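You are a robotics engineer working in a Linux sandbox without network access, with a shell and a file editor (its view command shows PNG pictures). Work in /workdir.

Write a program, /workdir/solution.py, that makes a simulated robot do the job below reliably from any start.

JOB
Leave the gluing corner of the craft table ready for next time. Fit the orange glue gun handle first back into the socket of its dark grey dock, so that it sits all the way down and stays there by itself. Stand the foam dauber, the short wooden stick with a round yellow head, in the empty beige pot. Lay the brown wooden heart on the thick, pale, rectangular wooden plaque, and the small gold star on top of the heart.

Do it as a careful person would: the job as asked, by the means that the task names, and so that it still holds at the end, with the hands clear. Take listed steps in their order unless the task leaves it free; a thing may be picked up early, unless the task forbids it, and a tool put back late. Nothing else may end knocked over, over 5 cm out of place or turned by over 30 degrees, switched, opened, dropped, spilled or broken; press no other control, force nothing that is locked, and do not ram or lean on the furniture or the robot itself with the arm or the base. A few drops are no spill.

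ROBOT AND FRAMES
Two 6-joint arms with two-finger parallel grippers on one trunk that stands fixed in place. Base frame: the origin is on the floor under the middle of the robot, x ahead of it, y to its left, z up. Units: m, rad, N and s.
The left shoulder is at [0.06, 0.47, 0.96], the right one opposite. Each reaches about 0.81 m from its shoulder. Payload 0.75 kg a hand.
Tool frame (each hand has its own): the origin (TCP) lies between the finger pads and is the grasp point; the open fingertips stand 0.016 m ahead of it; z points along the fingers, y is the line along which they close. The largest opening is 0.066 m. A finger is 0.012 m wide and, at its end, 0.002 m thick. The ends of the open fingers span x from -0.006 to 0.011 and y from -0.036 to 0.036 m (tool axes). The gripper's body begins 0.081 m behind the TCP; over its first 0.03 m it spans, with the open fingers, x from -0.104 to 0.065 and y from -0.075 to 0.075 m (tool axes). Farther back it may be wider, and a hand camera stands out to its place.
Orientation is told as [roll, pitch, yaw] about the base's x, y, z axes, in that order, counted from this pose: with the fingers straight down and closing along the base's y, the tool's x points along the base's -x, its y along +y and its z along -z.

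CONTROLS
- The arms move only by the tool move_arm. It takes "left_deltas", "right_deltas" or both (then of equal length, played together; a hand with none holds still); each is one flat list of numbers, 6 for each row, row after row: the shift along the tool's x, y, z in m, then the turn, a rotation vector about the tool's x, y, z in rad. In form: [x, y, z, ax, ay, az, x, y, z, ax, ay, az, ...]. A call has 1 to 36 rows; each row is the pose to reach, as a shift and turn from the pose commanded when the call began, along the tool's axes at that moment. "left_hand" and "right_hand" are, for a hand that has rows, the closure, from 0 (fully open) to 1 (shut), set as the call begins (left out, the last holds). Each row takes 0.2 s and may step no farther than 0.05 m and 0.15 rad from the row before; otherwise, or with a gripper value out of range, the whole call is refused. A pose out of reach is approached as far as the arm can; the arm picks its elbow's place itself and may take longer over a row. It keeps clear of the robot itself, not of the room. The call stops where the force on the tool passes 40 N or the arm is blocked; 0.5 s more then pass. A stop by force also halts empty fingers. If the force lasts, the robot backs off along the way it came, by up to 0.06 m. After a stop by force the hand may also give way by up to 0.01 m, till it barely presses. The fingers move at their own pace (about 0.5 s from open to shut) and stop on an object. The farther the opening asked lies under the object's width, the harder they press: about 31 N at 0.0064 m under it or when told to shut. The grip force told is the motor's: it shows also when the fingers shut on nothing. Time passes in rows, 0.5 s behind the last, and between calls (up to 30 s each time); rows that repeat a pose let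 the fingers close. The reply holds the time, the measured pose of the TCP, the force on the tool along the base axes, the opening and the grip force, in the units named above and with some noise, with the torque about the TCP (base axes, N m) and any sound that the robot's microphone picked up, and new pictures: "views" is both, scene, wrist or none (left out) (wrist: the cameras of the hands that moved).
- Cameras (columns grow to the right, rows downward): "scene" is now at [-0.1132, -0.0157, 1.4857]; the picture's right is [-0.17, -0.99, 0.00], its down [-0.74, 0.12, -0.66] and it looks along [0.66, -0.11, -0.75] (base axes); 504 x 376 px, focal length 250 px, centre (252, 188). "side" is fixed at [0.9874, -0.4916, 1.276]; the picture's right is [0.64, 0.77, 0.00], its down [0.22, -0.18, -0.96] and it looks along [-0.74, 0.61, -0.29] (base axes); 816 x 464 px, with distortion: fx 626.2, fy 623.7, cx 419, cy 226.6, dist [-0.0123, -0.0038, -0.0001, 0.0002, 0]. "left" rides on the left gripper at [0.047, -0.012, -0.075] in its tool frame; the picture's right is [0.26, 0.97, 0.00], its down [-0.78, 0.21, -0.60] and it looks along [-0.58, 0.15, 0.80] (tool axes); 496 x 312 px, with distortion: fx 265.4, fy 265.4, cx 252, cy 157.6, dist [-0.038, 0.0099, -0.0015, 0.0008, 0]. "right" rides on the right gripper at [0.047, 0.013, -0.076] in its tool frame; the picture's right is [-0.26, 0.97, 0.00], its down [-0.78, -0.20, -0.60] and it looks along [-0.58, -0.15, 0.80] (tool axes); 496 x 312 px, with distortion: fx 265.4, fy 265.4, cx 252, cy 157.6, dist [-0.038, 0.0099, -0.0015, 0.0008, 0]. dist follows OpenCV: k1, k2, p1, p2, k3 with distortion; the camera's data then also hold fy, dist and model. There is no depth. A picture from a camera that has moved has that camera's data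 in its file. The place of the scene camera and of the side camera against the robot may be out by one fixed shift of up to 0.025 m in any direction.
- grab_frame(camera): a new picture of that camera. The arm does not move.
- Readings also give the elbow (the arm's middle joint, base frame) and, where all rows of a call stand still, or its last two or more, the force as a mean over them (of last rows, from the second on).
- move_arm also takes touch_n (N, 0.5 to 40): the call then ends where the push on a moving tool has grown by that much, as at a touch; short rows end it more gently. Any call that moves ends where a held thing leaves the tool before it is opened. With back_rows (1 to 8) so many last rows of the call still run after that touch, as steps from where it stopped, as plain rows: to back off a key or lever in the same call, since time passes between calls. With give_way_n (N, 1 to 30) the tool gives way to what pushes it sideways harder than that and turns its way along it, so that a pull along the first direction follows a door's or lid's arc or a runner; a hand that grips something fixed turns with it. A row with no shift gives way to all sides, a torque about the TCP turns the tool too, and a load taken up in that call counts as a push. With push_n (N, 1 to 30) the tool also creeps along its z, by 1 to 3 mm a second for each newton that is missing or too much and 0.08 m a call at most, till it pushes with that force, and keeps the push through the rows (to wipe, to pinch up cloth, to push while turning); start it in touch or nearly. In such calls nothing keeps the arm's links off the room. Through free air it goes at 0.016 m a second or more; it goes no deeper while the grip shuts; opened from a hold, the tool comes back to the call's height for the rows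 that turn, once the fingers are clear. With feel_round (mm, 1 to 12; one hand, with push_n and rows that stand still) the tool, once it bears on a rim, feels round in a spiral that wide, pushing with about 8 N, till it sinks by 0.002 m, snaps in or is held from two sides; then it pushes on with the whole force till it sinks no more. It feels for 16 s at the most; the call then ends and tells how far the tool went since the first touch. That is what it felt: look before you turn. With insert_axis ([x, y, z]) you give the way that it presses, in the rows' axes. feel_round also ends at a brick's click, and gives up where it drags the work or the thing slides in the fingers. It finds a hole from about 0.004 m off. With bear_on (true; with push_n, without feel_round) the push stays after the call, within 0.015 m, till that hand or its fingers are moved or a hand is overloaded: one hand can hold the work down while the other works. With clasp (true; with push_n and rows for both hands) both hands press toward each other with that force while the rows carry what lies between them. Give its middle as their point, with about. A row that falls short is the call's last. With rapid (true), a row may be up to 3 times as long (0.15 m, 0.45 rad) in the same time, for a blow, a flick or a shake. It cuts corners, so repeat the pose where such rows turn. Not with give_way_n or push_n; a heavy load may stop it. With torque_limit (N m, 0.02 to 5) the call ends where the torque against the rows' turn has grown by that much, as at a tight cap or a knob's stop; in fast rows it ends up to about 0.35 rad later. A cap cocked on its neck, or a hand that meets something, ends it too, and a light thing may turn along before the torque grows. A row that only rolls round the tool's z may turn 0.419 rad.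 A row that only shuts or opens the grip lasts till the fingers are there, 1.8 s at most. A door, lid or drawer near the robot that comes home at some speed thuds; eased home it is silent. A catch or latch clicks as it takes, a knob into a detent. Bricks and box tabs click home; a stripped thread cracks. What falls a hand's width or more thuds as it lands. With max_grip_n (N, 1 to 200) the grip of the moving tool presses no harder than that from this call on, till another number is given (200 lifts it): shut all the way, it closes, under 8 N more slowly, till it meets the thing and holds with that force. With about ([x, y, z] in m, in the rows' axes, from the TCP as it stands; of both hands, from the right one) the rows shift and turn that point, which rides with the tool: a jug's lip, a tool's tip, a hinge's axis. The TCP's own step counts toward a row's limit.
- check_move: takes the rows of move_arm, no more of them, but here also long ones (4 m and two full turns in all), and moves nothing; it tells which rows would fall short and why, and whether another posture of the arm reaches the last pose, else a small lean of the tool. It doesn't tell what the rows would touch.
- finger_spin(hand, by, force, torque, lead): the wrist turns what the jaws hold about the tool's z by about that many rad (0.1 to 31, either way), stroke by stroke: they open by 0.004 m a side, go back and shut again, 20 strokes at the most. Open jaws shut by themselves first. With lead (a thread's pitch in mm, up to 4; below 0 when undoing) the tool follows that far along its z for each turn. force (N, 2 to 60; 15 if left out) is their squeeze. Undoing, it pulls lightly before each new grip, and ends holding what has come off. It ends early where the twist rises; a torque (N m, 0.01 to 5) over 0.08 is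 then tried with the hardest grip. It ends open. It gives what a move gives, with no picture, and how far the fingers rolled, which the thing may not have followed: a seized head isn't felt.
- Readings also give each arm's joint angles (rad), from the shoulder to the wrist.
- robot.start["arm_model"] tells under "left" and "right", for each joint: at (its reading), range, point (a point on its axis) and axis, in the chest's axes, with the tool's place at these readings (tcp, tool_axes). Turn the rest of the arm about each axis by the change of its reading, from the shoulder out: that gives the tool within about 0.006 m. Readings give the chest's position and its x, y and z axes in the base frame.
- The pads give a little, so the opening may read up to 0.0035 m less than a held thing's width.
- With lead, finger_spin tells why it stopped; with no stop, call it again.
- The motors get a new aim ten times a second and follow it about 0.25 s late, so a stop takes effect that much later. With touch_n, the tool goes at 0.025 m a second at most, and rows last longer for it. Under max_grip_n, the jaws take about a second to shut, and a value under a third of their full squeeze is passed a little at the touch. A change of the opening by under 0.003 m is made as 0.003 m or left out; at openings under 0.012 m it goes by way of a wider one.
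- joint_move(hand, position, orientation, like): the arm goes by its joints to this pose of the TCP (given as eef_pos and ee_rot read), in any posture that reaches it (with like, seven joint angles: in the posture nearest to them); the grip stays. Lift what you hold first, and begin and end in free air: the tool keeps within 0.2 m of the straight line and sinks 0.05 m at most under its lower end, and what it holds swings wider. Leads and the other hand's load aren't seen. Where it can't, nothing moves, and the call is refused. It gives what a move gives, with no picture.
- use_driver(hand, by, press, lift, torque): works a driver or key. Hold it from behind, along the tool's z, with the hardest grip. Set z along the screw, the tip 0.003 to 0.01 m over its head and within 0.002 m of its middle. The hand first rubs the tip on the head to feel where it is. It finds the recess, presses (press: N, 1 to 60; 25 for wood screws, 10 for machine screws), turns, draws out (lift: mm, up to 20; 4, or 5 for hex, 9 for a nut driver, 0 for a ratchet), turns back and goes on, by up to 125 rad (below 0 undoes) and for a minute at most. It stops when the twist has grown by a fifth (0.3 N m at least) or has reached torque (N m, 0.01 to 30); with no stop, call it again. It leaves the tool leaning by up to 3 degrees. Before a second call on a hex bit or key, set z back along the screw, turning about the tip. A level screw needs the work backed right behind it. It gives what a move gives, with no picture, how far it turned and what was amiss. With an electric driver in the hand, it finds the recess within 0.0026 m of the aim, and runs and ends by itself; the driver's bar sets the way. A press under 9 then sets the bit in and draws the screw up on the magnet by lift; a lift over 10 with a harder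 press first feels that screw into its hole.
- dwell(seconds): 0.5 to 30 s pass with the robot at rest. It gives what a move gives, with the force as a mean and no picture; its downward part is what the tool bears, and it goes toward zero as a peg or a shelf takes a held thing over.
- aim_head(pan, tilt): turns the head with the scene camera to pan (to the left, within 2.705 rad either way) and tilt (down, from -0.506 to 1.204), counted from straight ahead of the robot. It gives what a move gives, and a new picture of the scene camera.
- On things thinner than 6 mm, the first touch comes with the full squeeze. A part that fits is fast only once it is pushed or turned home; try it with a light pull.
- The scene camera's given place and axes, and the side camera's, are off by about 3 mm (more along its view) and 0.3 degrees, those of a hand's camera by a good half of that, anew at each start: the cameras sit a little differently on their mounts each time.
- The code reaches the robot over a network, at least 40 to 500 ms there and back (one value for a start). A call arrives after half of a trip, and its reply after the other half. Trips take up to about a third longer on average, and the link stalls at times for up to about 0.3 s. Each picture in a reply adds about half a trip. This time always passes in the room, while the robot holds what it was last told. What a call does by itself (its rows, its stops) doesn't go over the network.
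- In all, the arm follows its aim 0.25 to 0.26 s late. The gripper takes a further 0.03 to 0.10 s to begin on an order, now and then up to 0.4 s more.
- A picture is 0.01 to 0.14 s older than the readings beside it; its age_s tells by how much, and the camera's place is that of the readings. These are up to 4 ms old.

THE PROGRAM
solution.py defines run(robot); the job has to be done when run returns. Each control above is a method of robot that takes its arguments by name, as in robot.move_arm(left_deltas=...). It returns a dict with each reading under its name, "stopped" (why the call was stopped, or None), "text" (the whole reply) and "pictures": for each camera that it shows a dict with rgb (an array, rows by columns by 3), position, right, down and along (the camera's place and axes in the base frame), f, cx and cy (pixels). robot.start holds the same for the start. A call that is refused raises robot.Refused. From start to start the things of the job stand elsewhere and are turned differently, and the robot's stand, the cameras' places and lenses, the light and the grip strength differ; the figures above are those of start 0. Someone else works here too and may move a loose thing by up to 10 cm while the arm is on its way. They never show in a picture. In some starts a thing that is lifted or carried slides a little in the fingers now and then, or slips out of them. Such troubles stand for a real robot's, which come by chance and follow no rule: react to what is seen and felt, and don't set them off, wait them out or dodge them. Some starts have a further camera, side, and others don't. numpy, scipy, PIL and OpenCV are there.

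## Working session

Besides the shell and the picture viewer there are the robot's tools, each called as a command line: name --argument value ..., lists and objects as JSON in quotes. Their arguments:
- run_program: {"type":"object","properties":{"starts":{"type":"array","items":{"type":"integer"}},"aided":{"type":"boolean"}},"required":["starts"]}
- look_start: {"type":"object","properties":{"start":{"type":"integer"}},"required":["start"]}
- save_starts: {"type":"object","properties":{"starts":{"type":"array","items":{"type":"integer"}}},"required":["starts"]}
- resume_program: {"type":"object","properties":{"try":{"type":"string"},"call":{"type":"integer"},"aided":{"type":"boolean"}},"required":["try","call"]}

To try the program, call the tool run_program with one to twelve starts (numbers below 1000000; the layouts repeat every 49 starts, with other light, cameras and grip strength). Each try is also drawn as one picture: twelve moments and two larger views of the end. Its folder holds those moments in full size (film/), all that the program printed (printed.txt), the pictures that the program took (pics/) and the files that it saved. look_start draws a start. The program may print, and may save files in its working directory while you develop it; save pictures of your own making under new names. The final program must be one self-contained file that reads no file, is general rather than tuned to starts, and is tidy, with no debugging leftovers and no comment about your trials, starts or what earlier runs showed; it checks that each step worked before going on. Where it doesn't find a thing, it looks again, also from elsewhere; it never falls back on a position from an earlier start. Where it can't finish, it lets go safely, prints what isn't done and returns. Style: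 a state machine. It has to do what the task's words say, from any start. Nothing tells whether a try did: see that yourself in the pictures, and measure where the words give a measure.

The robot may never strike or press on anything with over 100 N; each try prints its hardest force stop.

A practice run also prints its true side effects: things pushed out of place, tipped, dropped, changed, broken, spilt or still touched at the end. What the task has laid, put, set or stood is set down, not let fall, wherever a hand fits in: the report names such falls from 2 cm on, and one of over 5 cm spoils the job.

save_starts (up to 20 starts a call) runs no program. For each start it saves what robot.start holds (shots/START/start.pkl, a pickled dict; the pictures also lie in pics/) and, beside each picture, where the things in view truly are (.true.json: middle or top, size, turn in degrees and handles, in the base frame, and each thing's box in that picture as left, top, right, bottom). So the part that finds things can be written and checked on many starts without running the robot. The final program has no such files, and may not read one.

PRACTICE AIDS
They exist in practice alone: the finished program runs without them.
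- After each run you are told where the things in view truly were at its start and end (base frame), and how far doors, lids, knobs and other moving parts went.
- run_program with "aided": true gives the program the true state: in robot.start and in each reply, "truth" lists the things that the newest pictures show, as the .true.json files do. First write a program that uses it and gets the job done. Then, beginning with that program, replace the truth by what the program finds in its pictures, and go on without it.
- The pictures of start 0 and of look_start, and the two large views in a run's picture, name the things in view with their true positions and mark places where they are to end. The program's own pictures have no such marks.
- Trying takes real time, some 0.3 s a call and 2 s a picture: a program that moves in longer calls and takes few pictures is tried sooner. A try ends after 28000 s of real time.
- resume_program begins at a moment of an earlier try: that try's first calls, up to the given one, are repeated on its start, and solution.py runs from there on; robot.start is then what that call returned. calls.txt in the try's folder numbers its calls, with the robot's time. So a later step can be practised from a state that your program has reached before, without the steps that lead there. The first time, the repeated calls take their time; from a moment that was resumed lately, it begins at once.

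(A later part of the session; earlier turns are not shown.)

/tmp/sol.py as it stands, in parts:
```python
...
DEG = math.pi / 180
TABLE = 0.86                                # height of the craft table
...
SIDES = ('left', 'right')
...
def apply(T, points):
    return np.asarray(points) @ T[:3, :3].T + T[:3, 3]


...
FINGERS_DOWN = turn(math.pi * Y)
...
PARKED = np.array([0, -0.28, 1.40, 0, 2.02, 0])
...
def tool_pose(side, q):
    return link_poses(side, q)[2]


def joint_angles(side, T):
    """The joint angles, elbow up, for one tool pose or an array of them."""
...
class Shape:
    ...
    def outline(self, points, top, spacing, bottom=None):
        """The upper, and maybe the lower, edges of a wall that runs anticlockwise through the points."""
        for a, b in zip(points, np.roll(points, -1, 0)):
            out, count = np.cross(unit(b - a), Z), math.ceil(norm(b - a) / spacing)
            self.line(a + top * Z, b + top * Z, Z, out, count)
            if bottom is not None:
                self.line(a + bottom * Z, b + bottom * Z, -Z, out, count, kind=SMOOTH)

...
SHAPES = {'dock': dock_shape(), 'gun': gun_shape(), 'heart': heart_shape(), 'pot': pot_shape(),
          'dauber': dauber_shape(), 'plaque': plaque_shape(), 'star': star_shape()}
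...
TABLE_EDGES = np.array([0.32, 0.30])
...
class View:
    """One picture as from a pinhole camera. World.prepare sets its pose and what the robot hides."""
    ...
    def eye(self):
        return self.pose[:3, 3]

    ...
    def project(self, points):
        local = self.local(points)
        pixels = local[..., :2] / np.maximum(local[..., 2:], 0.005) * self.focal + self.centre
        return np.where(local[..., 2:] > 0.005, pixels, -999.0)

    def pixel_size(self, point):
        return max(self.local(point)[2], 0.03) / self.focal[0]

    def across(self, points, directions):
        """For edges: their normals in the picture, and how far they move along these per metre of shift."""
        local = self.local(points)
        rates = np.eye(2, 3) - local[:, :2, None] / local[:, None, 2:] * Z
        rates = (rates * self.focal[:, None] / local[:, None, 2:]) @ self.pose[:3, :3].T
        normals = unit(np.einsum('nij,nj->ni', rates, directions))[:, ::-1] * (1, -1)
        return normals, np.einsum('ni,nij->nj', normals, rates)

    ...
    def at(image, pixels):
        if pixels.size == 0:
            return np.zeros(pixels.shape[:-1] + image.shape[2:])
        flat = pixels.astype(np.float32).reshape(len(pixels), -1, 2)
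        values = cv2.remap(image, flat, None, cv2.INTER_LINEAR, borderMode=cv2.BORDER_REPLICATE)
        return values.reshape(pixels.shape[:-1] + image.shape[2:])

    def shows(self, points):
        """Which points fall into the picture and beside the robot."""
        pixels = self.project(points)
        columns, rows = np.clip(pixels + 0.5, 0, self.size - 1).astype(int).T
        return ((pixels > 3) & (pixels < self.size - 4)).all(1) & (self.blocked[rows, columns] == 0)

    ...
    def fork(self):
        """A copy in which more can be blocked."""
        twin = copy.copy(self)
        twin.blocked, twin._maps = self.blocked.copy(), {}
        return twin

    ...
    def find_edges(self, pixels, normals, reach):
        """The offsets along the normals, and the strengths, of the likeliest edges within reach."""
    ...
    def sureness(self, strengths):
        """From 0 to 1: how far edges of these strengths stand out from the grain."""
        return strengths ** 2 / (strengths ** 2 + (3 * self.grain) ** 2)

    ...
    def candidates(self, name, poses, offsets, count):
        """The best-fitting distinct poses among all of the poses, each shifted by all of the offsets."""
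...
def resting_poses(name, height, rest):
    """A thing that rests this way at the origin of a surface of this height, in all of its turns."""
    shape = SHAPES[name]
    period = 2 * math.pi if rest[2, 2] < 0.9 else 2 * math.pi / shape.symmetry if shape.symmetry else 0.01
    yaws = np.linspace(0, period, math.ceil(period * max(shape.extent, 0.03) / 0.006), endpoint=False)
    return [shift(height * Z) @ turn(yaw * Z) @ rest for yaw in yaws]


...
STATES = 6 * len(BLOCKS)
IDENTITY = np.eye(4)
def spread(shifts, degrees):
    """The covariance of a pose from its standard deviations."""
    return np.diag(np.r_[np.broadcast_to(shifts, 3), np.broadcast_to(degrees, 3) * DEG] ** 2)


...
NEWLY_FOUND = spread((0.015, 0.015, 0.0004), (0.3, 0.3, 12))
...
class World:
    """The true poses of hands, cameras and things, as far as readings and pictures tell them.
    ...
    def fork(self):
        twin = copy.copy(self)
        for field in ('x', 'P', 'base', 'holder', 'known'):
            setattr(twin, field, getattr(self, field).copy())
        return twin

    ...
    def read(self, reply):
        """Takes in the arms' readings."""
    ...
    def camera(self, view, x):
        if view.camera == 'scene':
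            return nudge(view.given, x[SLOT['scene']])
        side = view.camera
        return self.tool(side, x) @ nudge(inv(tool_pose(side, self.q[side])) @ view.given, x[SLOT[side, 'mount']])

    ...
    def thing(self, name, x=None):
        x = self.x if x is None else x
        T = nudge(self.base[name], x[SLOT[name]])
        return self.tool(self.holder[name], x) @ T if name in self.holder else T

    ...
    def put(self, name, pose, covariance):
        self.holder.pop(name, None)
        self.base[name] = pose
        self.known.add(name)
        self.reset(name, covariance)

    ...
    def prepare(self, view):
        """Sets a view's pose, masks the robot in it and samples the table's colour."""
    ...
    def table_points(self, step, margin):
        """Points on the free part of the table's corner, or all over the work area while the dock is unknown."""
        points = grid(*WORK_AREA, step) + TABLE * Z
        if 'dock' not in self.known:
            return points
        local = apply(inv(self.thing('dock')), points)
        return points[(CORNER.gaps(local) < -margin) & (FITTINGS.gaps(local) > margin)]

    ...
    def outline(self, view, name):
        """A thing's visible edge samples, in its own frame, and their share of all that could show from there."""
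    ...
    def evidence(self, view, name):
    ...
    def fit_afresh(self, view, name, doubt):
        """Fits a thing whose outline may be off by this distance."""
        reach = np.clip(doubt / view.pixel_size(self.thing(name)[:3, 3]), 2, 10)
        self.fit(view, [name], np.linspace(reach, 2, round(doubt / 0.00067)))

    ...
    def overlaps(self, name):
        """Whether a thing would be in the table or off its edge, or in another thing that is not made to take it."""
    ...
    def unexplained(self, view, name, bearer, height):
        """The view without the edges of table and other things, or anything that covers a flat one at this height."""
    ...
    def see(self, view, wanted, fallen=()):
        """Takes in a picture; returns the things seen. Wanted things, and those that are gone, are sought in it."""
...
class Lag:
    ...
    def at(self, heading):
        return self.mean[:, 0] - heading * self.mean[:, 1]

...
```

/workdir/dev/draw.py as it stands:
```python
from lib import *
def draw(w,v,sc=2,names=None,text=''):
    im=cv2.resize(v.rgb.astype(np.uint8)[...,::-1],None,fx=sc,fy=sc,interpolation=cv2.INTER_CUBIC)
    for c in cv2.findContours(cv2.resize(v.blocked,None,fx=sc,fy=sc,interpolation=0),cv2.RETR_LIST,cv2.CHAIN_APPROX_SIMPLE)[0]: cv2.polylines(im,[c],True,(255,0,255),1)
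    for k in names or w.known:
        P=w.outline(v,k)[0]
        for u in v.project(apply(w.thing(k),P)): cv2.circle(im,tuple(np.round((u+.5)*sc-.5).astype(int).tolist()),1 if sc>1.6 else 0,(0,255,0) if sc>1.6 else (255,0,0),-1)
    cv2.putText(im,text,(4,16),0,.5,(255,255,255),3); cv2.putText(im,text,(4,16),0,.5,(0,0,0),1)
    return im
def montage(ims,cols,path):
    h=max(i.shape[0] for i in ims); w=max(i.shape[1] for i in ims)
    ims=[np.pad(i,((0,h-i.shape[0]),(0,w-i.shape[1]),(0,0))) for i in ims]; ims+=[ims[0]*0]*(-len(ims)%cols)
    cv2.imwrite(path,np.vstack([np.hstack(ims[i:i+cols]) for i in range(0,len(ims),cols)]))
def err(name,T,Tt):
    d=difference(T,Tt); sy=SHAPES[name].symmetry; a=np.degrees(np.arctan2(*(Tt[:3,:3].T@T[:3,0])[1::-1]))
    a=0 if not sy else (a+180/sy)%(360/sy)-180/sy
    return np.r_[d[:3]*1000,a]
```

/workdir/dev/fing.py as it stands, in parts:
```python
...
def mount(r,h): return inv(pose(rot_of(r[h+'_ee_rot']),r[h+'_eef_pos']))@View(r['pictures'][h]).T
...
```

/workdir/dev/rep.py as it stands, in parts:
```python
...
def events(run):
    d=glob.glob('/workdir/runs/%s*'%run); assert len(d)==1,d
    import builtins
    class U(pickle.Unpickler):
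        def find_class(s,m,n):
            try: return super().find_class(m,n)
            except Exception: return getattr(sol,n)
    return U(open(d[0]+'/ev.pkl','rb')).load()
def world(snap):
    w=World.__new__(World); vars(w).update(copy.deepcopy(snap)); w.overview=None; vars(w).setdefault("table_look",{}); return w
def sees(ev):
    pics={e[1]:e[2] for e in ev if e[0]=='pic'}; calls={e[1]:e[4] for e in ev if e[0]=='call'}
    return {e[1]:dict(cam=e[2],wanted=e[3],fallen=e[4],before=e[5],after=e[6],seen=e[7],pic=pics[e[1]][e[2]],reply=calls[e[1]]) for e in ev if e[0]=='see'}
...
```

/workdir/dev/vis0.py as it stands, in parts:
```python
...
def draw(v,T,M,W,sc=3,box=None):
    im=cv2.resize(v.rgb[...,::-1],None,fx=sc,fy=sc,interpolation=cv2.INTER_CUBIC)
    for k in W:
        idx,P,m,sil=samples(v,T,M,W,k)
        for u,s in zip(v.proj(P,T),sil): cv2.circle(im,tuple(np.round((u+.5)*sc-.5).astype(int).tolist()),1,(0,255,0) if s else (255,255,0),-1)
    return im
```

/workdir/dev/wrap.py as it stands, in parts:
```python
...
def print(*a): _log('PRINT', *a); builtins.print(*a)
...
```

```bash
cd /workdir/dev; nproc; cat lib.py | head -30; cat > rp33.py <<'E'
# replays the pictures of a try that kept no log
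from rep import *
import json
def load(run,n):
    f=glob.glob('/workdir/runs/%s/pics/%03d_*.png'%(run,n))[0]; p=json.load(open(f[:-4]+'.json')); p['rgb']=cv2.imread(f)[...,::-1].copy()
    return View(f.split('_')[-1][:-4],p)
def step(w,v):
    for s in SIDES:
        q=joint_angles(s,v.given@inv(w.mount[s])) if s==v.camera else PARKED
        T=tool_pose(s,q)@inv(FINGERS_DOWN); r[s+'_eef_pos']=T[:3,3]; r[s+'_ee_rot']=Rotation.from_matrix(T[:3,:3]).as_euler('xyz'); r[s+'_grip_width']=.066
    w.read(r)
r={}
def pp(T): return '%s %.0f'%((T[:3,3]*1000).round(),math.atan2(T[1,0],T[0,0])/DEG)
if __name__=='__main__':
    ims=[]
    for st,ns in ((41,(5,8,12)),(42,(5,8,12,16))):
        w=World(events('034_start%d'%st)[0][2])
        for n in ns:
            v=load('033_start%d'%st,n); step(w,v); seen=w.see(v,set(SHAPES))
            if 'plaque' in w.known: print(st,n,'plaque' in seen,pp(w.thing('plaque')),np.round(w.evidence(v,'plaque'),2))
            if v.camera!='scene' or st==41: ims.append(draw(w,v,1.5,text='%d %d'%(st,n)))
    montage(ims,2,'/tmp/v.png')
E
export PYTHONPATH=.:$PYTHONPATH; python rp33.py
```

```text
2
import sys,pickle,json,glob,os,time,types
sys.dont_write_bytecode=True
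def source(upto=9): return ''.join(open(f).read() for f in sorted(glob.glob('/workdir/src/p[1-%d]*.py'%upto)))
open('/tmp/sol.py','w').write(source()); sys.path.insert(0,'/tmp')
import sol; from sol import *
np.set_printoptions(precision=3,suppress=True,linewidth=200)
NAMES={'gun':'glue gun','dock':'glue dock','dauber':'foam dauber','pot':'stir stick pot','heart':'wooden heart','plaque':'pine plaque','star':'star charm'}
def truth_poses(things):
    T={t['name']:t for t in things}; o={}
    for k,n in NAMES.items():
        if n not in T: continue
        t=T[n]; c=np.array(t.get('centre',t.get('top'))); a=math.radians(t['yaw']); z=t['foot_top_z'][0] if k!='dock' else .86
        if k in('gun','dock'): a-=math.pi/2
        o[k]=shift(np.r_[c[:2],z])@turn(a*Z)@shift({'gun':-.0065*X,'star':-.0015*Y}.get(k,0*X))
    return o
def load(s):
    d=pickle.load(open(f'/workdir/shots/{s}/start.pkl','rb')); th=[]
    for f in glob.glob(f'/workdir/shots/{s}/pics/*.true.json'): th+=json.load(open(f))['things']
    return d,truth_poses(th)
41 5 True [318. -66. 860.] 88 [1.   0.56 0.98]
41 8 True [316. -64. 860.] 90 [0.62 0.55 0.99]
41 12 False [318. -64. 860.] 90 [0.47 0.28 1.  ]
42 8 True [335.   5. 860.] 45 [0.73 0.64 1.  ]
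42 12 False [334.   8. 860.] 45 [0.74 0.07 0.57]
42 16 True [334.   7. 860.] 45 [1.   0.46 1.  ]
```

View /tmp/v.png

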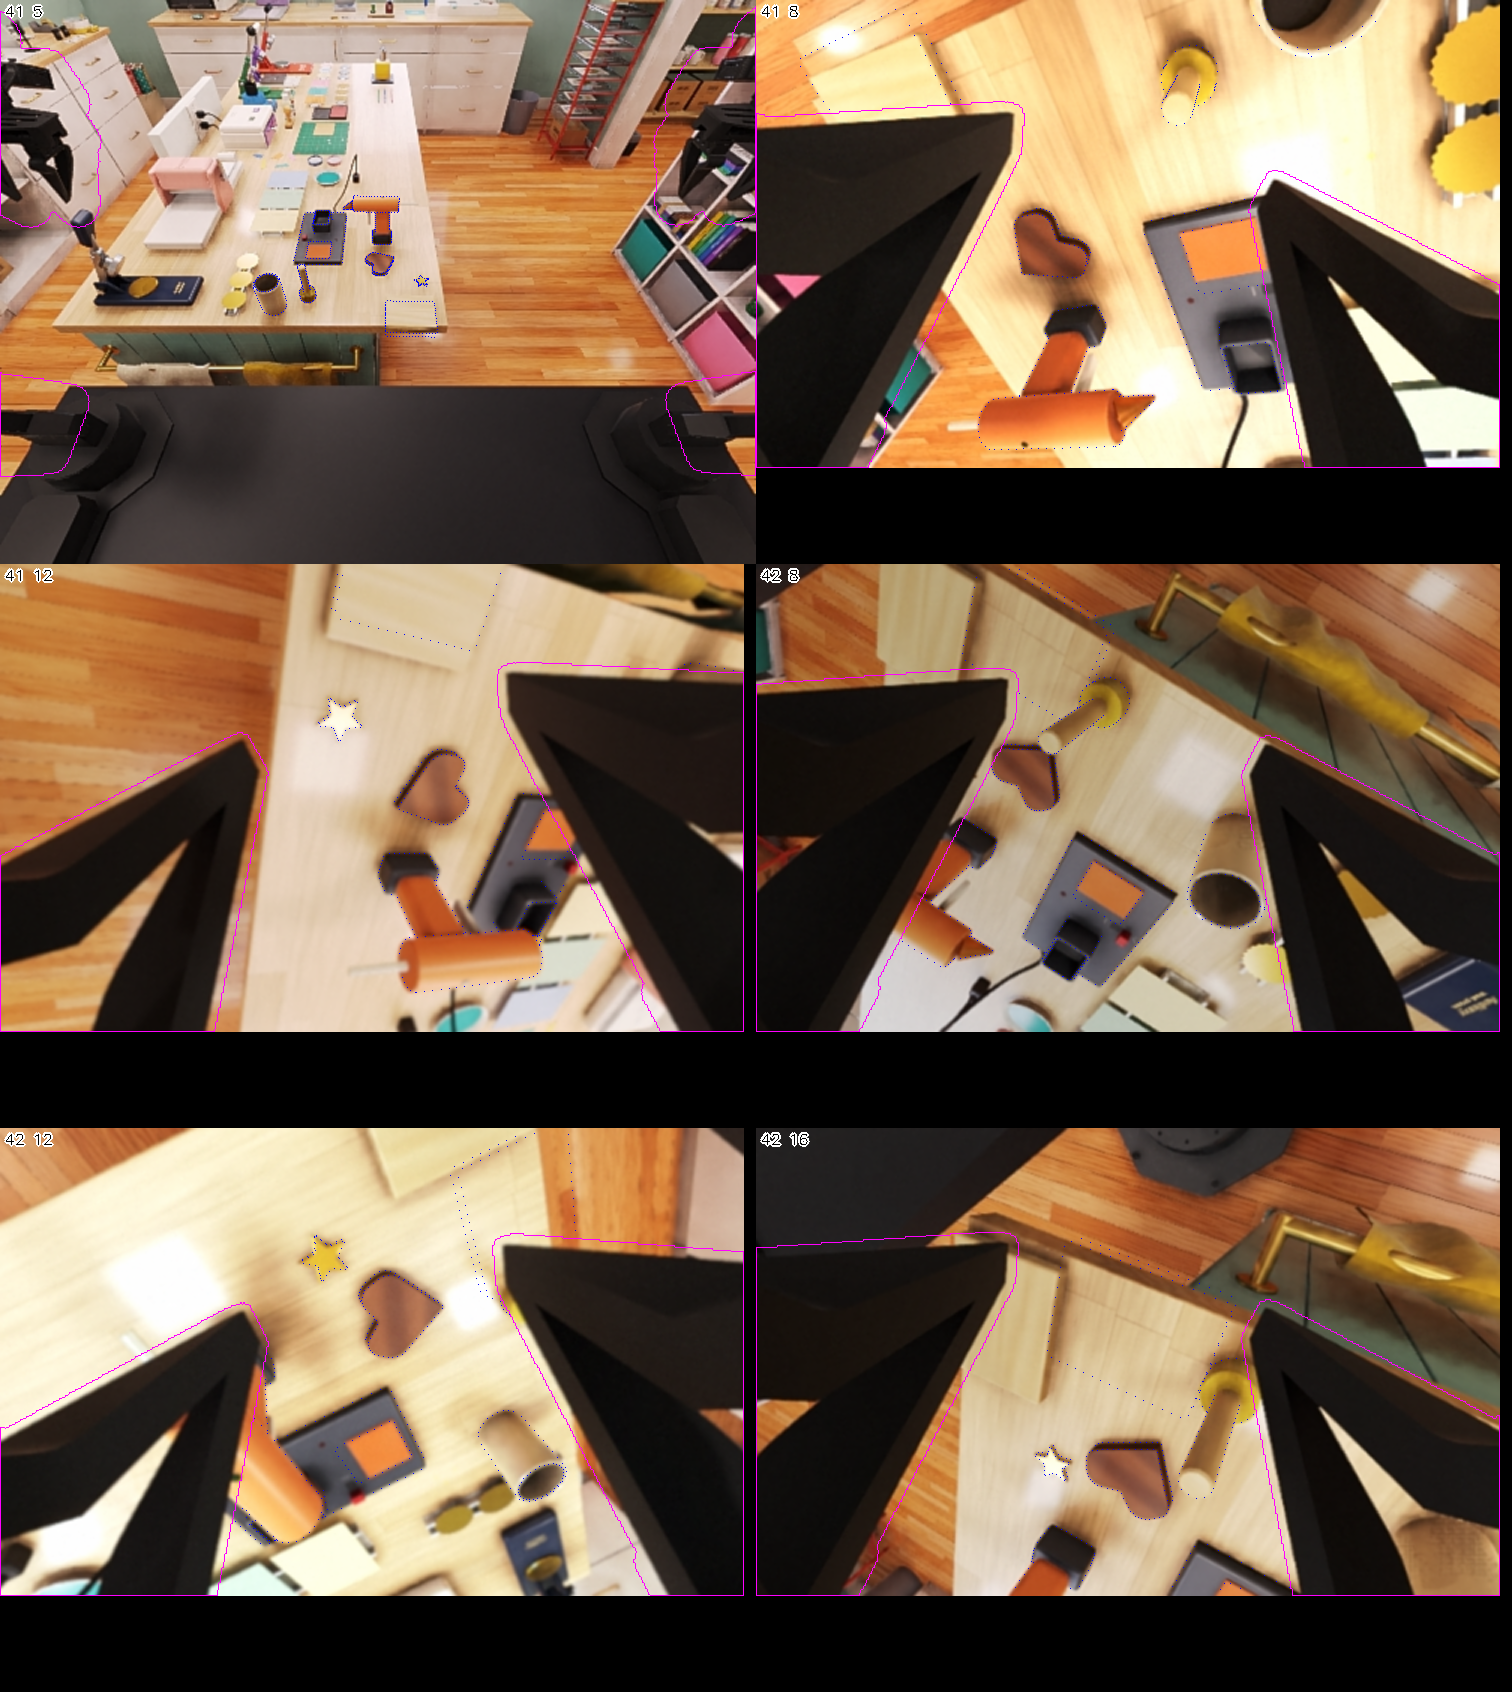

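```bash
cd /workdir/dev; export PYTHONPATH=.:$PYTHONPATH; ls ../runs/*/ev.pkl | sed 's/.*runs\/\([0-9]*\)_.*/\1/' | sort | uniq -c | tr '\n' ' '; df -h /tmp | tail -1; free -g | head -2; grep -n "def viewpoints" -A32 ../src/p5_planning.py; grep -n "def is_near" -A6 ../src/p*.py
```

```text
      1 006       1 008       2 009       2 011       4 012       1 015       1 016       2 017       1 018       3 019       1 020       6 022       9 023      10 024      12 025      12 026       6 027       8 028      12 029      12 030      12 031       2 034 /dev/vda        252G  8.6G   73G  11% /
               total        used        free      shared  buff/cache   available
Mem:               3           0           3           0           0           3
436:def viewpoints(world, side, target, distance, elevation, avoid=()):
437-    """Tool poses that give this hand's camera a free view of the target, the best first.
438-
439-    Views along the directions in avoid come late.
440-    """
441-    rolls = np.array([turn(roll * DEG * Z) @ turn(-5 * DEG * X) for roll in range(0, 360, 20)])
442-    cameras, costs = [], []
443-    for scale, rise, heading in itertools.product((0.85, 1, 1.2, 1.45), range(20, 90, 10), range(0, 360, 15)):
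444-        outward = turn(heading * DEG * Z) @ turn((90 + rise) * DEG * Y)
445-        cameras.append(shift(target) @ outward @ shift(-scale * distance * Z) @ rolls)
446-        again = sum(10 * max(outward[:3, 2] @ direction - 0.7, 0) for direction in avoid)
447-        costs.append((math.log(scale) / 0.25) ** 2 + ((rise - elevation) / 20) ** 2 + again)
448-    cameras = np.concatenate(cameras)
449-    tools = cameras @ inv(world.mount[side])
450-    travel = norm(joint_angles(side, tools) - world.joints(side), axis=1)
451-    costs = np.repeat(costs, len(rolls)) + strain(side, tools) + 0.4 * travel
452-    clutter = Clutter(world, side)
453-    screens = [(SHAPES[name].solids, T) for name, T in world.things().items()] + world.arm(OTHER[side])
454-    screens = [(body, inv(T)) for body, T in screens if body.gap(apply(inv(T), target[None])) > 0.02]
455-    aims = target + np.vstack([0.02 * circle(Z, 4), 0 * Z])
456-    floor = 0.06 if world.is_mapped() else 0.14
457-    for k, in lowest_first(costs, 3000):
458-        eye = cameras[k][:3, 3]
459-        hidden = np.any([body.hides(apply(T, eye), apply(T, aims)) for body, T in screens], axis=0)
460-        if hidden.sum() <= 1 and clutter.gap_at(tools[k], OPEN, floor) > 0.035:
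461-            yield tools[k]
462-
463-
../src/p1_geometry.py:66:def is_near(A, B, distance, angle):
../src/p1_geometry.py-67-    step = difference(A, B)
../src/p1_geometry.py-68-    return norm(step[:3]) < distance and norm(step[3:]) < angle
../src/p1_geometry.py-69-
../src/p1_geometry.py-70-
../src/p1_geometry.py-71-def cheaper(*options):
../src/p1_geometry.py-72-    """Of several pairs of cost and choice, the first with the lowest cost."""
```

```bash
cd /workdir/dev; export PYTHONPATH=.:$PYTHONPATH; mkdir -p /tmp/pq; cat > pq_make.py <<'E'
# for each logged try: the hand views that show the plaque's true place before the heart is on it
from rep import *
for f in sorted(glob.glob('/workdir/runs/0[23][0-9]_*/ev.pkl')):
    run=f.split('/')[-2]
    if run[:3]<'022' or run[:3]=='028': continue
    try: S=sees(events(run))
    except Exception as e: print(run,'bad',e); continue
    if not S: continue
    last=world(S[max(S)]['after'])
    if len(last.x)!=STATES or not {'plaque','heart'}<=last.known or min(S)>10: print(run,'skip'); continue
    T=last.thing('plaque')
    if norm(last.thing('heart')[:2,3]-T[:2,3])>.015: print(run,'unfinished'); continue
    out=[]; jumps=[]; prev=None
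    for n,s in S.items():
        w=world(s['after'])
        if 'plaque' in w.known:
            P=w.thing('plaque'); d=norm(P[:2,3]-T[:2,3]); a=abs((math.atan2(*(T[:3,:3].T@P[:3,0])[1::-1])/DEG+90)%180-90)
            if (d>.01 or a>10) and s['cam']!='scene': jumps.append((n,int(d*1000),int(a),'C' if 'plaque' in w.confirmed else ''))
        if s['cam']=='scene' or 'dock' not in w.known: continue
        if 'heart' in w.base and norm(w.thing('heart')[:2,3]-T[:2,3])<.05 and 'heart' not in w.holder: continue
        v=View(s['cam'],s['pic']); w.put('plaque',T,spread((.004,.004,.0004),(.3,.3,2))); w.prepare(v)
        if w.outline(v,'plaque')[2]>.45 and norm(v.eye-T[:3,3])<.5: out.append((n,s['cam'],s['pic'],s['after'],'plaque' in s['wanted']))
    pickle.dump((T,out),open('/tmp/pq/%s.pkl'%run,'wb'))
    edge=TABLE_EDGES-apply(inv(last.thing('dock'))@T,SHAPES['plaque'].solids.corners)[:,:2].max(0)
    if jumps or edge.min()<.01: print(run,len(out),'edge',(edge*1000).round(),jumps[:2],len(jumps),jumps[-1:] )
E
time python pq_make.py; ls /tmp/pq | wc -l
```

```text
022_start24 unfinished
022_start26 unfinished
022_start27 unfinished
022_start28 unfinished
022_start30 unfinished
022_start35 unfinished
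023_start29 10 edge [-0. 23.] [] 0 []
023_start31 5 edge [32.  3.] [] 0 []
023_start32 9 edge [ 14. -12.] [] 0 []
023_start33 13 edge [-15.  26.] [(6, 26, 66, ''), (9, 13, 13, '')] 73 [(226, 15, 14, 'C')]
023_start34 11 edge [ 32. -17.] [] 0 []
023_start36 8 edge [  3. -20.] [] 0 []
023_start37 8 edge [-19.  34.] [(6, 10, 0, '')] 1 [(6, 10, 0, '')]
023_start38 7 edge [50.  5.] [] 0 []
024_start49 12 edge [51. -9.] [] 0 []
024_start52 5 edge [ 22. -12.] [] 0 []
024_start53 5 edge [ 3. -9.] [] 0 []
024_start54 9 edge [58. 10.] [] 0 []
024_start55 8 edge [ 53. -15.] [] 0 []
024_start57 15 edge [-5. 18.] [] 0 []
025_start58 14 edge [37. -2.] [] 0 []
025_start59 13 edge [11. -6.] [] 0 []
025_start60 15 edge [26. -7.] [] 0 []
025_start61 4 edge [12.  9.] [] 0 []
025_start63 16 edge [-13.  37.] [(6, 111, 81, '')] 1 [(6, 111, 81, '')]
025_start64 9 edge [38.  7.] [] 0 []
025_start65 15 edge [ 66. -15.] [] 0 []
025_start66 5 edge [ 53. -16.] [(6, 12, 0, '')] 1 [(6, 12, 0, '')]
025_start69 27 edge [-94.  56.] [] 0 []
026_start69 unfinished
026_start70 unfinished
026_start71 unfinished
026_start72 unfinished
026_start73 unfinished
026_start74 unfinished
026_start75 unfinished
026_start76 unfinished
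026_start77 unfinished
026_start78 unfinished
026_start79 unfinished
026_start80 unfinished
027_start70 unfinished
027_start72 unfinished
027_start73 unfinished
027_start74 unfinished
027_start77 unfinished
027_start80 unfinished
029_start100 9 edge [94. 29.] [(6, 11, 1, '')] 1 [(6, 11, 1, '')]
029_start101 4 edge [ 22. -12.] [(6, 12, 0, '')] 1 [(6, 12, 0, '')]
029_start102 5 edge [ 3. -9.] [] 0 []
029_start103 13 edge [58.  9.] [] 0 []
029_start104 8 edge [ 52. -14.] [] 0 []
029_start106 17 edge [-2. 20.] [] 0 []
029_start107 12 edge [36. -2.] [] 0 []
029_start108 5 edge [10. -6.] [] 0 []
029_start109 8 edge [27. -7.] [] 0 []
029_start98 22 edge [50. -7.] [] 0 []
029_start99 13 edge [17. 20.] [(6, 23, 88, '')] 1 [(6, 23, 88, '')]
030_start110 5 edge [17.  8.] [] 0 []
030_start112 9 edge [-17.  36.] [(6, 116, 80, '')] 1 [(6, 116, 80, '')]
030_start113 7 edge [37.  7.] [] 0 []
030_start114 11 edge [ 66. -15.] [] 0 []
030_start115 8 edge [ 53. -16.] [(6, 13, 0, '')] 1 [(6, 13, 0, '')]
030_start116 6 edge [21. 18.] [(6, 11, 0, '')] 1 [(6, 11, 0, '')]
030_start118 16 edge [ 32. -12.] [] 0 []
030_start119 12 edge [-6.  1.] [] 0 []
030_start120 17 edge [52.  7.] [] 0 []
031_start122 10 edge [ 8. -5.] [] 0 []
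031_start123 11 edge [-16.  47.] [(6, 13, 1, '')] 1 [(6, 13, 1, '')]
031_start124 15 edge [88. -9.] [] 0 []
031_start126 8 edge [ 21. -19.] [] 0 []
031_start127 9 edge [ 1. 25.] [(6, 10, 7, '')] 1 [(6, 10, 7, '')]
031_start129 8 edge [31.  3.] [] 0 []
031_start130 8 edge [ 13. -14.] [] 0 []
031_start131 14 edge [-10.  52.] [] 0 []
031_start132 14 edge [ 32. -17.] [] 0 []
031_start133 11 edge [5. 2.] [] 0 []
034_start41 11 edge [-12.  24.] [(6, 17, 0, ''), (9, 15, 1, 'C')] 3 [(12, 16, 1, '')]
034_start42 10 edge [ 8. -7.] [(6, 96, 0, ''), (9, 96, 0, '')] 3 [(12, 16, 89, '')]
69
real	0m44.001s
user	0m42.752s
sys	0m5.025s
```

```bash
cd /workdir/dev; export PYTHONPATH=.:$PYTHONPATH; cat > pq_feat.py <<'E'
# true and false fits of the plaque in each view, with what each edge sample shows
from rep import *
def samples(w,v):
    T=w.thing('plaque'); p,d,share=w.outline(v,'plaque')
    if len(p)<8: return None
    P=apply(T,p); D=d@T[:3,:3].T; px=v.project(P); nr=v.across(P,D)[0]
    off,st=v.find_edges(px,nr,2); tol=max(.9,.0008/v.pixel_size(P.mean(0)))
    ray=P-v.eye; G=v.eye+ray*((TABLE-v.eye[2])/ray[:,2])[:,None]; K=inv(w.thing('dock'))
    return dict(p=p,d=d,share=share,good=v.sureness(st)*np.exp(-(off/tol)**4),st=st,off=off,grain=v.grain,ground=apply(K,G)[:,:2]-TABLE_EDGES,dir=(D@K[:3,:3].T)[:,:2],ev=tuple(w.evidence(v,'plaque')),eye=apply(inv(T),v.eye),T=T,px=v.pixel_size(P.mean(0)))
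def same(A,B): return norm(A[:2,3]-B[:2,3])<.007 and abs((math.atan2(*(B[:3,:3].T@A[:3,0])[1::-1])/DEG+90)%180-90)<8
def one(f):
    T,views=pickle.load(open(f,'rb')); res=[]
    for n,cam,pic,snap,wanted in views:
        w=world(snap); v=View(cam,pic); w.put('plaque',T,spread((.004,.004,.0004),(.3,.3,2))); w.prepare(v); w.fit_afresh(v,'plaque',.004)
        if not same(w.thing('plaque'),T): continue
        true=samples(w,v); false=[]; found=False
        w=world(snap); w.known.discard('plaque'); w.confirmed.discard('plaque'); w.prepare(v)
        places=w.table_points(.004,.008); places=places[v.shows(places+.007*Z)]-TABLE*Z
        if len(places):
            r=w.unexplained(v,'plaque',None,TABLE)
            for pose in r.candidates('plaque',resting_poses('plaque',TABLE,IDENTITY),places,10):
                g=w.fork(); g.put('plaque',pose,NEWLY_FOUND); g.fit_afresh(r,'plaque',.004); v.pose=r.pose
                if same(g.thing('plaque'),T): found=True
                elif not g.overlaps('plaque'):
                    s=samples(g,v)
                    if s: s['search']=tuple(g.evidence(r,'plaque')); false.append(s)
                r.pose=w.camera(r,w.x)
        res.append(dict(n=n,true=true,false=false,found=found,wanted=wanted))
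    return res
if __name__=='__main__':
    import multiprocessing as mp
    fs=sorted(glob.glob('/tmp/pq/0*.pkl'))
    with mp.Pool(2) as p: out=dict(zip(fs,p.map(one,fs,1)))
    pickle.dump(out,open('/tmp/pq_feat.pkl','wb'))
E
export OMP_NUM_THREADS=1 OPENBLAS_NUM_THREADS=1; time python pq_feat.py
```

```text
real	4m2.543s
user	7m51.848s
sys	0m3.525s
```

```bash
cd /workdir/dev; cat > pq_an.py <<'E'
import pickle,numpy as np
np.set_printoptions(precision=2,suppress=True,linewidth=200)
D=pickle.load(open('/tmp/pq_feat.pkl','rb'))
def side(s):
    k=(abs(s['d'][:,0])>.5).astype(int); return 2*k+(s['p'][np.arange(len(k)),k]>0)
def rim(s,lo=-.004,hi=.012):
    g,d=s['ground'],s['dir']
    return np.any([(g[:,k]>lo)&(g[:,k]<hi)&(abs(d[:,k])<.25) for k in (0,1)],0)
def sides(s,**k):
    i,ok=side(s),~rim(s,**k); return np.array([s['good'][ok&(i==j)].mean() if (ok&(i==j)).sum()>=6 else np.nan for j in range(4)])
def inner(s): return (s['ground']<-.004).all(1)
Tr=[(r,v['n'],v['true']) for r in D for v in D[r] if v['true'] and v['true']['share']>.5]
Fa=[(r,v['n'],f) for r in D for v in D[r] for f in v['false'] if f['share']>.5 and f['ev'][2]>.45]
if __name__=='__main__':
    print(len(Tr),len(Fa),'true among candidates',np.mean([v['found'] for r in D for v in D[r] if v['true'] and v['true']['share']>.8]))
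    F={'all':lambda s:s['good'].mean(),'norim':lambda s:s['good'][~rim(s)].mean() if (~rim(s)).any() else 0,'inner':lambda s:s['good'][inner(s)].mean() if inner(s).any() else 0,
       'third':lambda s:np.sort(np.nan_to_num(sides(s)))[1],'worst':lambda s:np.nanmin(np.r_[sides(s),1]),
       'third0':lambda s:np.sort(np.nan_to_num(sides(s,lo=1)))[1]}
    for sh in (.5,.85):
      print('share>',sh)
      for k,f in F.items():
        t=np.array([f(s) for _,_,s in Tr if s['share']>sh]); x=np.array([f(s) for _,_,s in Fa if s['share']>sh])
        print('%7s true %d 1,5,10,25,50%%'%(k,len(t)),np.percentile(t,[1,5,10,25,50]),'false 90,99,99.9,max',np.percentile(x,[90,99,99.9,100]),'true above 99.9: %.2f'%(t>np.percentile(x,99.9)).mean())
E
python pq_an.py
```

```text
694 6432 true among candidates 0.8518518518518519
share> 0.5
    all true 694 1,5,10,25,50% [0.27 0.51 0.57 0.64 0.7 ] false 90,99,99.9,max [0.53 0.65 0.74 0.89] true above 99.9: 0.36
  norim true 694 1,5,10,25,50% [0.25 0.51 0.57 0.64 0.7 ] false 90,99,99.9,max [0.53 0.65 0.75 0.97] true above 99.9: 0.29
  inner true 694 1,5,10,25,50% [0.25 0.49 0.55 0.63 0.69] false 90,99,99.9,max [0.53 0.67 0.77 0.97] true above 99.9: 0.19
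  third true 694 1,5,10,25,50% [0.   0.   0.   0.39 0.57] false 90,99,99.9,max [0.39 0.55 0.66 0.83] true above 99.9: 0.24
  worst true 694 1,5,10,25,50% [0.04 0.18 0.29 0.47 0.55] false 90,99,99.9,max [0.34 0.53 0.74 0.95] true above 99.9: 0.06
 third0 true 694 1,5,10,25,50% [0.   0.   0.   0.41 0.58] false 90,99,99.9,max [0.4  0.56 0.69 0.83] true above 99.9: 0.22
share> 0.85
    all true 146 1,5,10,25,50% [0.39 0.53 0.58 0.64 0.7 ] false 90,99,99.9,max [0.5  0.61 0.68 0.83] true above 99.9: 0.61
  norim true 146 1,5,10,25,50% [0.41 0.48 0.56 0.63 0.7 ] false 90,99,99.9,max [0.49 0.61 0.68 0.83] true above 99.9: 0.57
  inner true 146 1,5,10,25,50% [0.41 0.48 0.55 0.62 0.69] false 90,99,99.9,max [0.49 0.63 0.71 0.83] true above 99.9: 0.44
  third true 146 1,5,10,25,50% [0.05 0.29 0.48 0.54 0.63] false 90,99,99.9,max [0.38 0.54 0.66 0.83] true above 99.9: 0.44
  worst true 146 1,5,10,25,50% [0.03 0.11 0.19 0.43 0.52] false 90,99,99.9,max [0.29 0.43 0.57 0.78] true above 99.9: 0.32
 third0 true 146 1,5,10,25,50% [0.21 0.46 0.51 0.57 0.66] false 90,99,99.9,max [0.4  0.55 0.69 0.83] true above 99.9: 0.38
```

```bash
cd /workdir/dev; export PYTHONPATH=.:$PYTHONPATH OMP_NUM_THREADS=1 OPENBLAS_NUM_THREADS=1; python - <<'E'
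s=open('pq_feat.py').read()
s=s.replace("    return dict(p=p,","""    out=np.where(abs(d[:,:1])>.5,np.sign(p[:,1:2])*Y,np.sign(p[:,:1])*X)@T[:3,:3].T
    sg=np.sign(((v.project(P+.002*out)-px)*nr).sum(1)); ln=px[:,None]+np.arange(-8,8.1,.5)[:,None]*(nr*sg[:,None])[:,None]; al=(nr[:,::-1]*(1,-1))[:,None]
    prof=(sum(v.at(v.image,ln+k*al) for k in (-2,-1,0,1,2))/5).astype(np.float16)
    return dict(prof=prof,pose=v.pose.copy(),p=p,""")
open('pq_feat.py','w').write(s)
E
time python pq_feat.py; cat > pq_show.py <<'E'
from rep import *
from pq_an import *
import random; random.seed(int(sys.argv[1])); ims=[]
for r,n,s in random.sample([t for t in Tr if t[2]['share']>.8],30):
    e=[x for x in pickle.load(open(r,'rb'))[1] if x[0]==n][0]; v=View(e[1],e[2]); v.pose=s['pose']
    g=np.stack(np.meshgrid(np.arange(-.085,.085,.0007),np.arange(.07,-.07,-.0007)),-1); P=apply(s['T'],np.c_[g.reshape(-1,2),np.full(g.size//2,.014)])
    im=v.at(v.rgb,v.project(P).reshape(g.shape)).astype(np.uint8)[...,::-1].copy(); el=math.degrees(math.atan2(s['eye'][2],norm(s['eye'][:2])))
    cv2.putText(im,'el%d az%d d%d'%(el,math.degrees(math.atan2(s['eye'][1],s['eye'][0])),100*norm(s['eye'])),(2,12),0,.45,(255,0,0),1); ims.append(im)
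montage(ims,6,'/tmp/v.png')
E
python pq_show.py 1
```

```text
real	3m57.117s
user	7m41.831s
sys	0m4.016s
```

View /tmp/v.png

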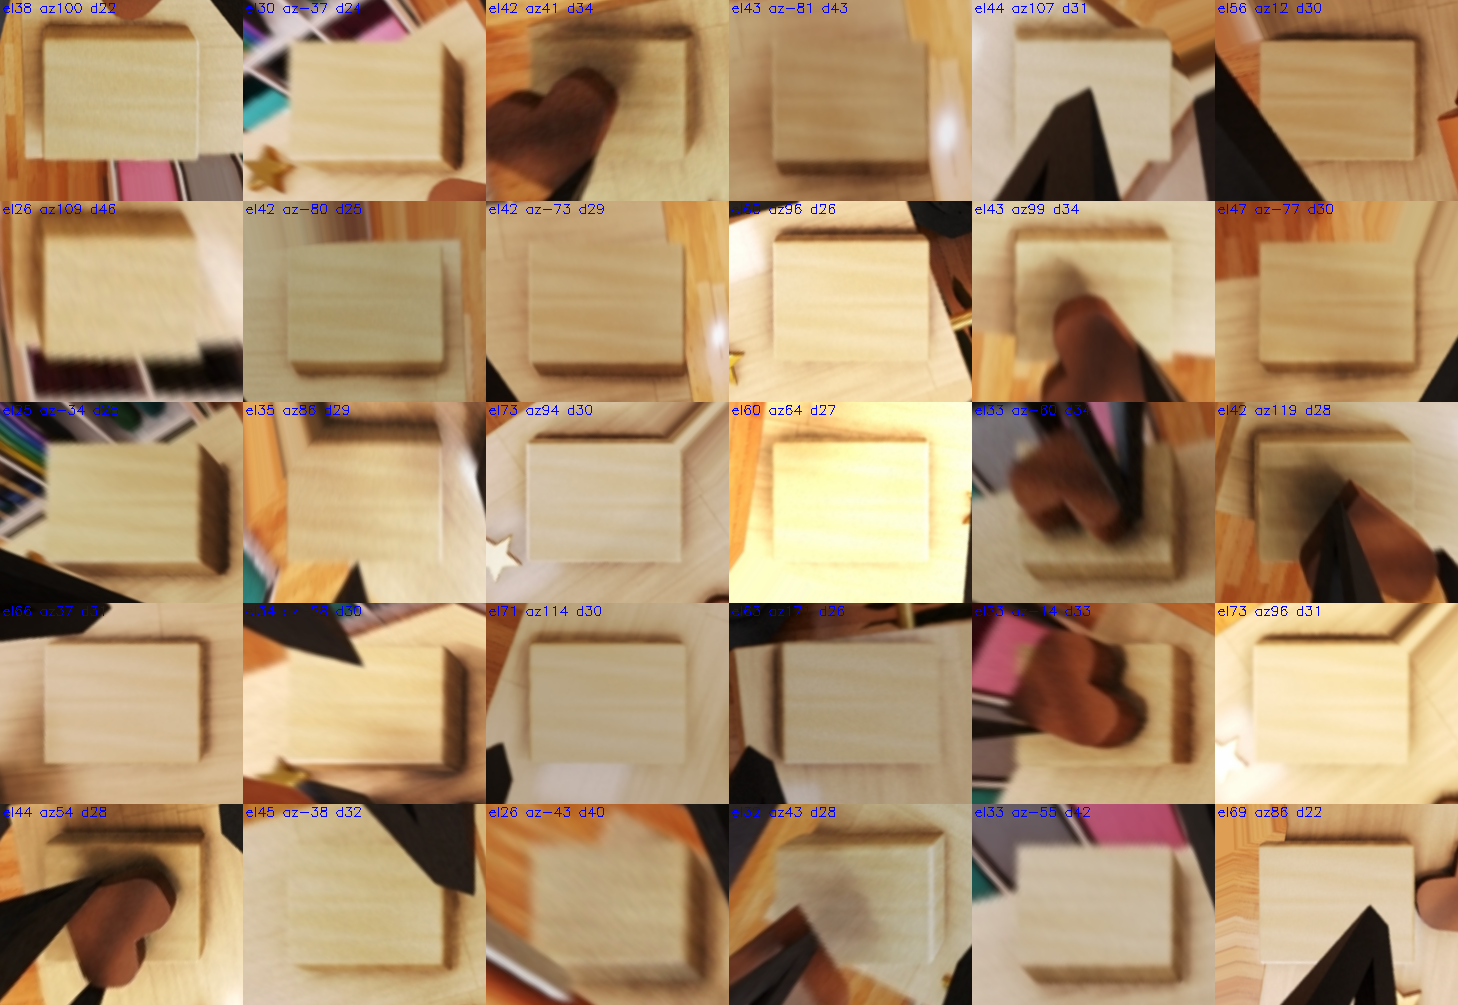

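```bash
cd /workdir/dev; cat > pq_an2.py <<'E'
from pq_an import *
def el(s): return np.degrees(np.arctan2(s['eye'][2],np.linalg.norm(s['eye'][:2])))
def con(s,a=1.5,b=1.5,pc=50,mode='sum'):
    pr=s['prof'].astype(float); i=side(s); top=s['p'][:,2]>.007
    d=pr[:,int(16-2*a)]-pr[:,int(16+2*b)]
    c=d.mean(1) if mode=='sum' else d[:,1]
    return np.array([np.percentile(c[top&(i==j)],pc) if (top&(i==j)).sum()>=5 else np.nan for j in range(4)])
if __name__=='__main__':
  for name,sel in (('all',lambda s:True),('el>50',lambda s:el(s)>50),('el>60',lambda s:el(s)>60)):
    for kw in (dict(),dict(a=1,b=1),dict(a=2.5,b=2.5),dict(pc=30),dict(mode='g')):
        t=np.array([con(s,**kw) for _,_,s in Tr if sel(s)]); x=np.array([con(s,**kw) for _,_,s in Fa if sel(s) and s['good'].mean()>.35])
        t,x=np.sort(t[np.isfinite(t).all(1)],1)*100,np.sort(x[np.isfinite(x).all(1)],1)*100
        for k in (0,1): print(name,kw,k,len(t),len(x),'true 2,10,25,50',np.percentile(t[:,k],[2,10,25,50]),'false 90,99,99.8,max',np.percentile(x[:,k],[90,99,99.8,100]))
E
python pq_an2.py
```

```text
all {} 0 289 2422 true 2,10,25,50 [-11.65  -4.92  -2.63  -0.16] false 90,99,99.8,max [-0.02  1.29  3.02 10.05]
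all {} 1 289 2422 true 2,10,25,50 [-2.98 -0.95  0.33  4.44] false 90,99,99.8,max [ 0.98  6.19 10.81 14.52]
all {'a': 1, 'b': 1} 0 289 2422 true 2,10,25,50 [-8.53 -3.91 -2.05 -0.16] false 90,99,99.8,max [-0.02  0.9   1.86  7.32]
all {'a': 1, 'b': 1} 1 289 2422 true 2,10,25,50 [-2.22 -0.89  0.52  3.61] false 90,99,99.8,max [ 0.71  4.    7.04 11.56]
all {'a': 2.5, 'b': 2.5} 0 289 2422 true 2,10,25,50 [-15.11  -5.9   -3.06  -0.23] false 90,99,99.8,max [-0.01  2.21  5.33 10.84]
all {'a': 2.5, 'b': 2.5} 1 289 2422 true 2,10,25,50 [-3.56 -0.97  0.37  4.83] false 90,99,99.8,max [ 1.63 10.42 14.27 20.81]
all {'pc': 30} 0 289 2422 true 2,10,25,50 [-14.67  -7.61  -3.84  -1.33] false 90,99,99.8,max [-0.38  0.52  1.48  5.39]
all {'pc': 30} 1 289 2422 true 2,10,25,50 [-4.7  -1.73 -0.21  2.89] false 90,99,99.8,max [ 0.18  3.86  6.59 10.6 ]
all {'mode': 'g'} 0 289 2422 true 2,10,25,50 [-10.97  -4.93  -2.15   0.15] false 90,99,99.8,max [ 0.    1.48  3.65 11.11]
all {'mode': 'g'} 1 289 2422 true 2,10,25,50 [-2.78 -0.6   0.83  4.76] false 90,99,99.8,max [ 1.03  6.52 11.65 16.02]
el>50 {} 0 80 735 true 2,10,25,50 [-11.67  -3.16  -0.15   2.12] false 90,99,99.8,max [ 0.    0.81  2.04 10.05]
el>50 {} 1 80 735 true 2,10,25,50 [-1.65 -0.21  2.74  4.65] false 90,99,99.8,max [ 0.83  2.6   7.36 13.13]
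el>50 {'a': 1, 'b': 1} 0 80 735 true 2,10,25,50 [-8.77 -2.64  0.03  1.71] false 90,99,99.8,max [0.   0.62 1.54 7.32]
el>50 {'a': 1, 'b': 1} 1 80 735 true 2,10,25,50 [-1.57 -0.17  2.35  3.82] false 90,99,99.8,max [ 0.61  2.07  5.6  11.56]
el>50 {'a': 2.5, 'b': 2.5} 0 80 735 true 2,10,25,50 [-15.81  -3.63  -0.49   2.  ] false 90,99,99.8,max [ 0.02  1.33  2.38 10.84]
el>50 {'a': 2.5, 'b': 2.5} 1 80 735 true 2,10,25,50 [-0.79 -0.03  3.06  4.53] false 90,99,99.8,max [ 1.18  4.1   8.38 14.7 ]
el>50 {'pc': 30} 0 80 735 true 2,10,25,50 [-12.35  -4.8   -2.92   1.09] false 90,99,99.8,max [-0.24  0.1   1.39  5.39]
el>50 {'pc': 30} 1 80 735 true 2,10,25,50 [-2.92 -0.59  1.78  3.75] false 90,99,99.8,max [ 0.17  1.98  6.96 10.35]
el>50 {'mode': 'g'} 0 80 735 true 2,10,25,50 [-11.42  -3.38   0.21   2.25] false 90,99,99.8,max [ 0.02  0.93  2.33 11.11]
el>50 {'mode': 'g'} 1 80 735 true 2,10,25,50 [-1.42 -0.14  2.9   4.75] false 90,99,99.8,max [ 0.8   2.61  7.99 13.99]
el>60 {} 0 66 255 true 2,10,25,50 [-11.27  -3.39  -0.44   1.75] false 90,99,99.8,max [-0.01  0.89  2.03  2.2 ]
el>60 {} 1 66 255 true 2,10,25,50 [-1.69 -0.64  2.63  4.37] false 90,99,99.8,max [0.66 4.9  7.35 7.5 ]
el>60 {'a': 1, 'b': 1} 0 66 255 true 2,10,25,50 [-7.91 -2.64 -0.18  1.47] false 90,99,99.8,max [0.   0.63 1.52 1.68]
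el>60 {'a': 1, 'b': 1} 1 66 255 true 2,10,25,50 [-1.61 -0.59  2.05  3.57] false 90,99,99.8,max [0.41 3.43 5.6  5.61]
el>60 {'a': 2.5, 'b': 2.5} 0 66 255 true 2,10,25,50 [-16.1   -3.98  -0.88   1.8 ] false 90,99,99.8,max [-0.03  1.38  2.37  2.5 ]
el>60 {'a': 2.5, 'b': 2.5} 1 66 255 true 2,10,25,50 [-0.81 -0.12  2.83  4.46] false 90,99,99.8,max [1.22 6.09 8.33 8.98]
el>60 {'pc': 30} 0 66 255 true 2,10,25,50 [-11.54  -4.82  -3.11   0.66] false 90,99,99.8,max [-0.21  0.41  1.38  1.46]
el>60 {'pc': 30} 1 66 255 true 2,10,25,50 [-3.11 -1.35  1.14  3.45] false 90,99,99.8,max [0.15 3.75 6.93 7.33]
el>60 {'mode': 'g'} 0 66 255 true 2,10,25,50 [-11.74  -3.42   0.06   1.87] false 90,99,99.8,max [0.   0.92 2.32 2.49]
el>60 {'mode': 'g'} 1 66 255 true 2,10,25,50 [-1.55 -0.4   2.89  4.49] false 90,99,99.8,max [0.52 5.45 7.94 8.67]
```

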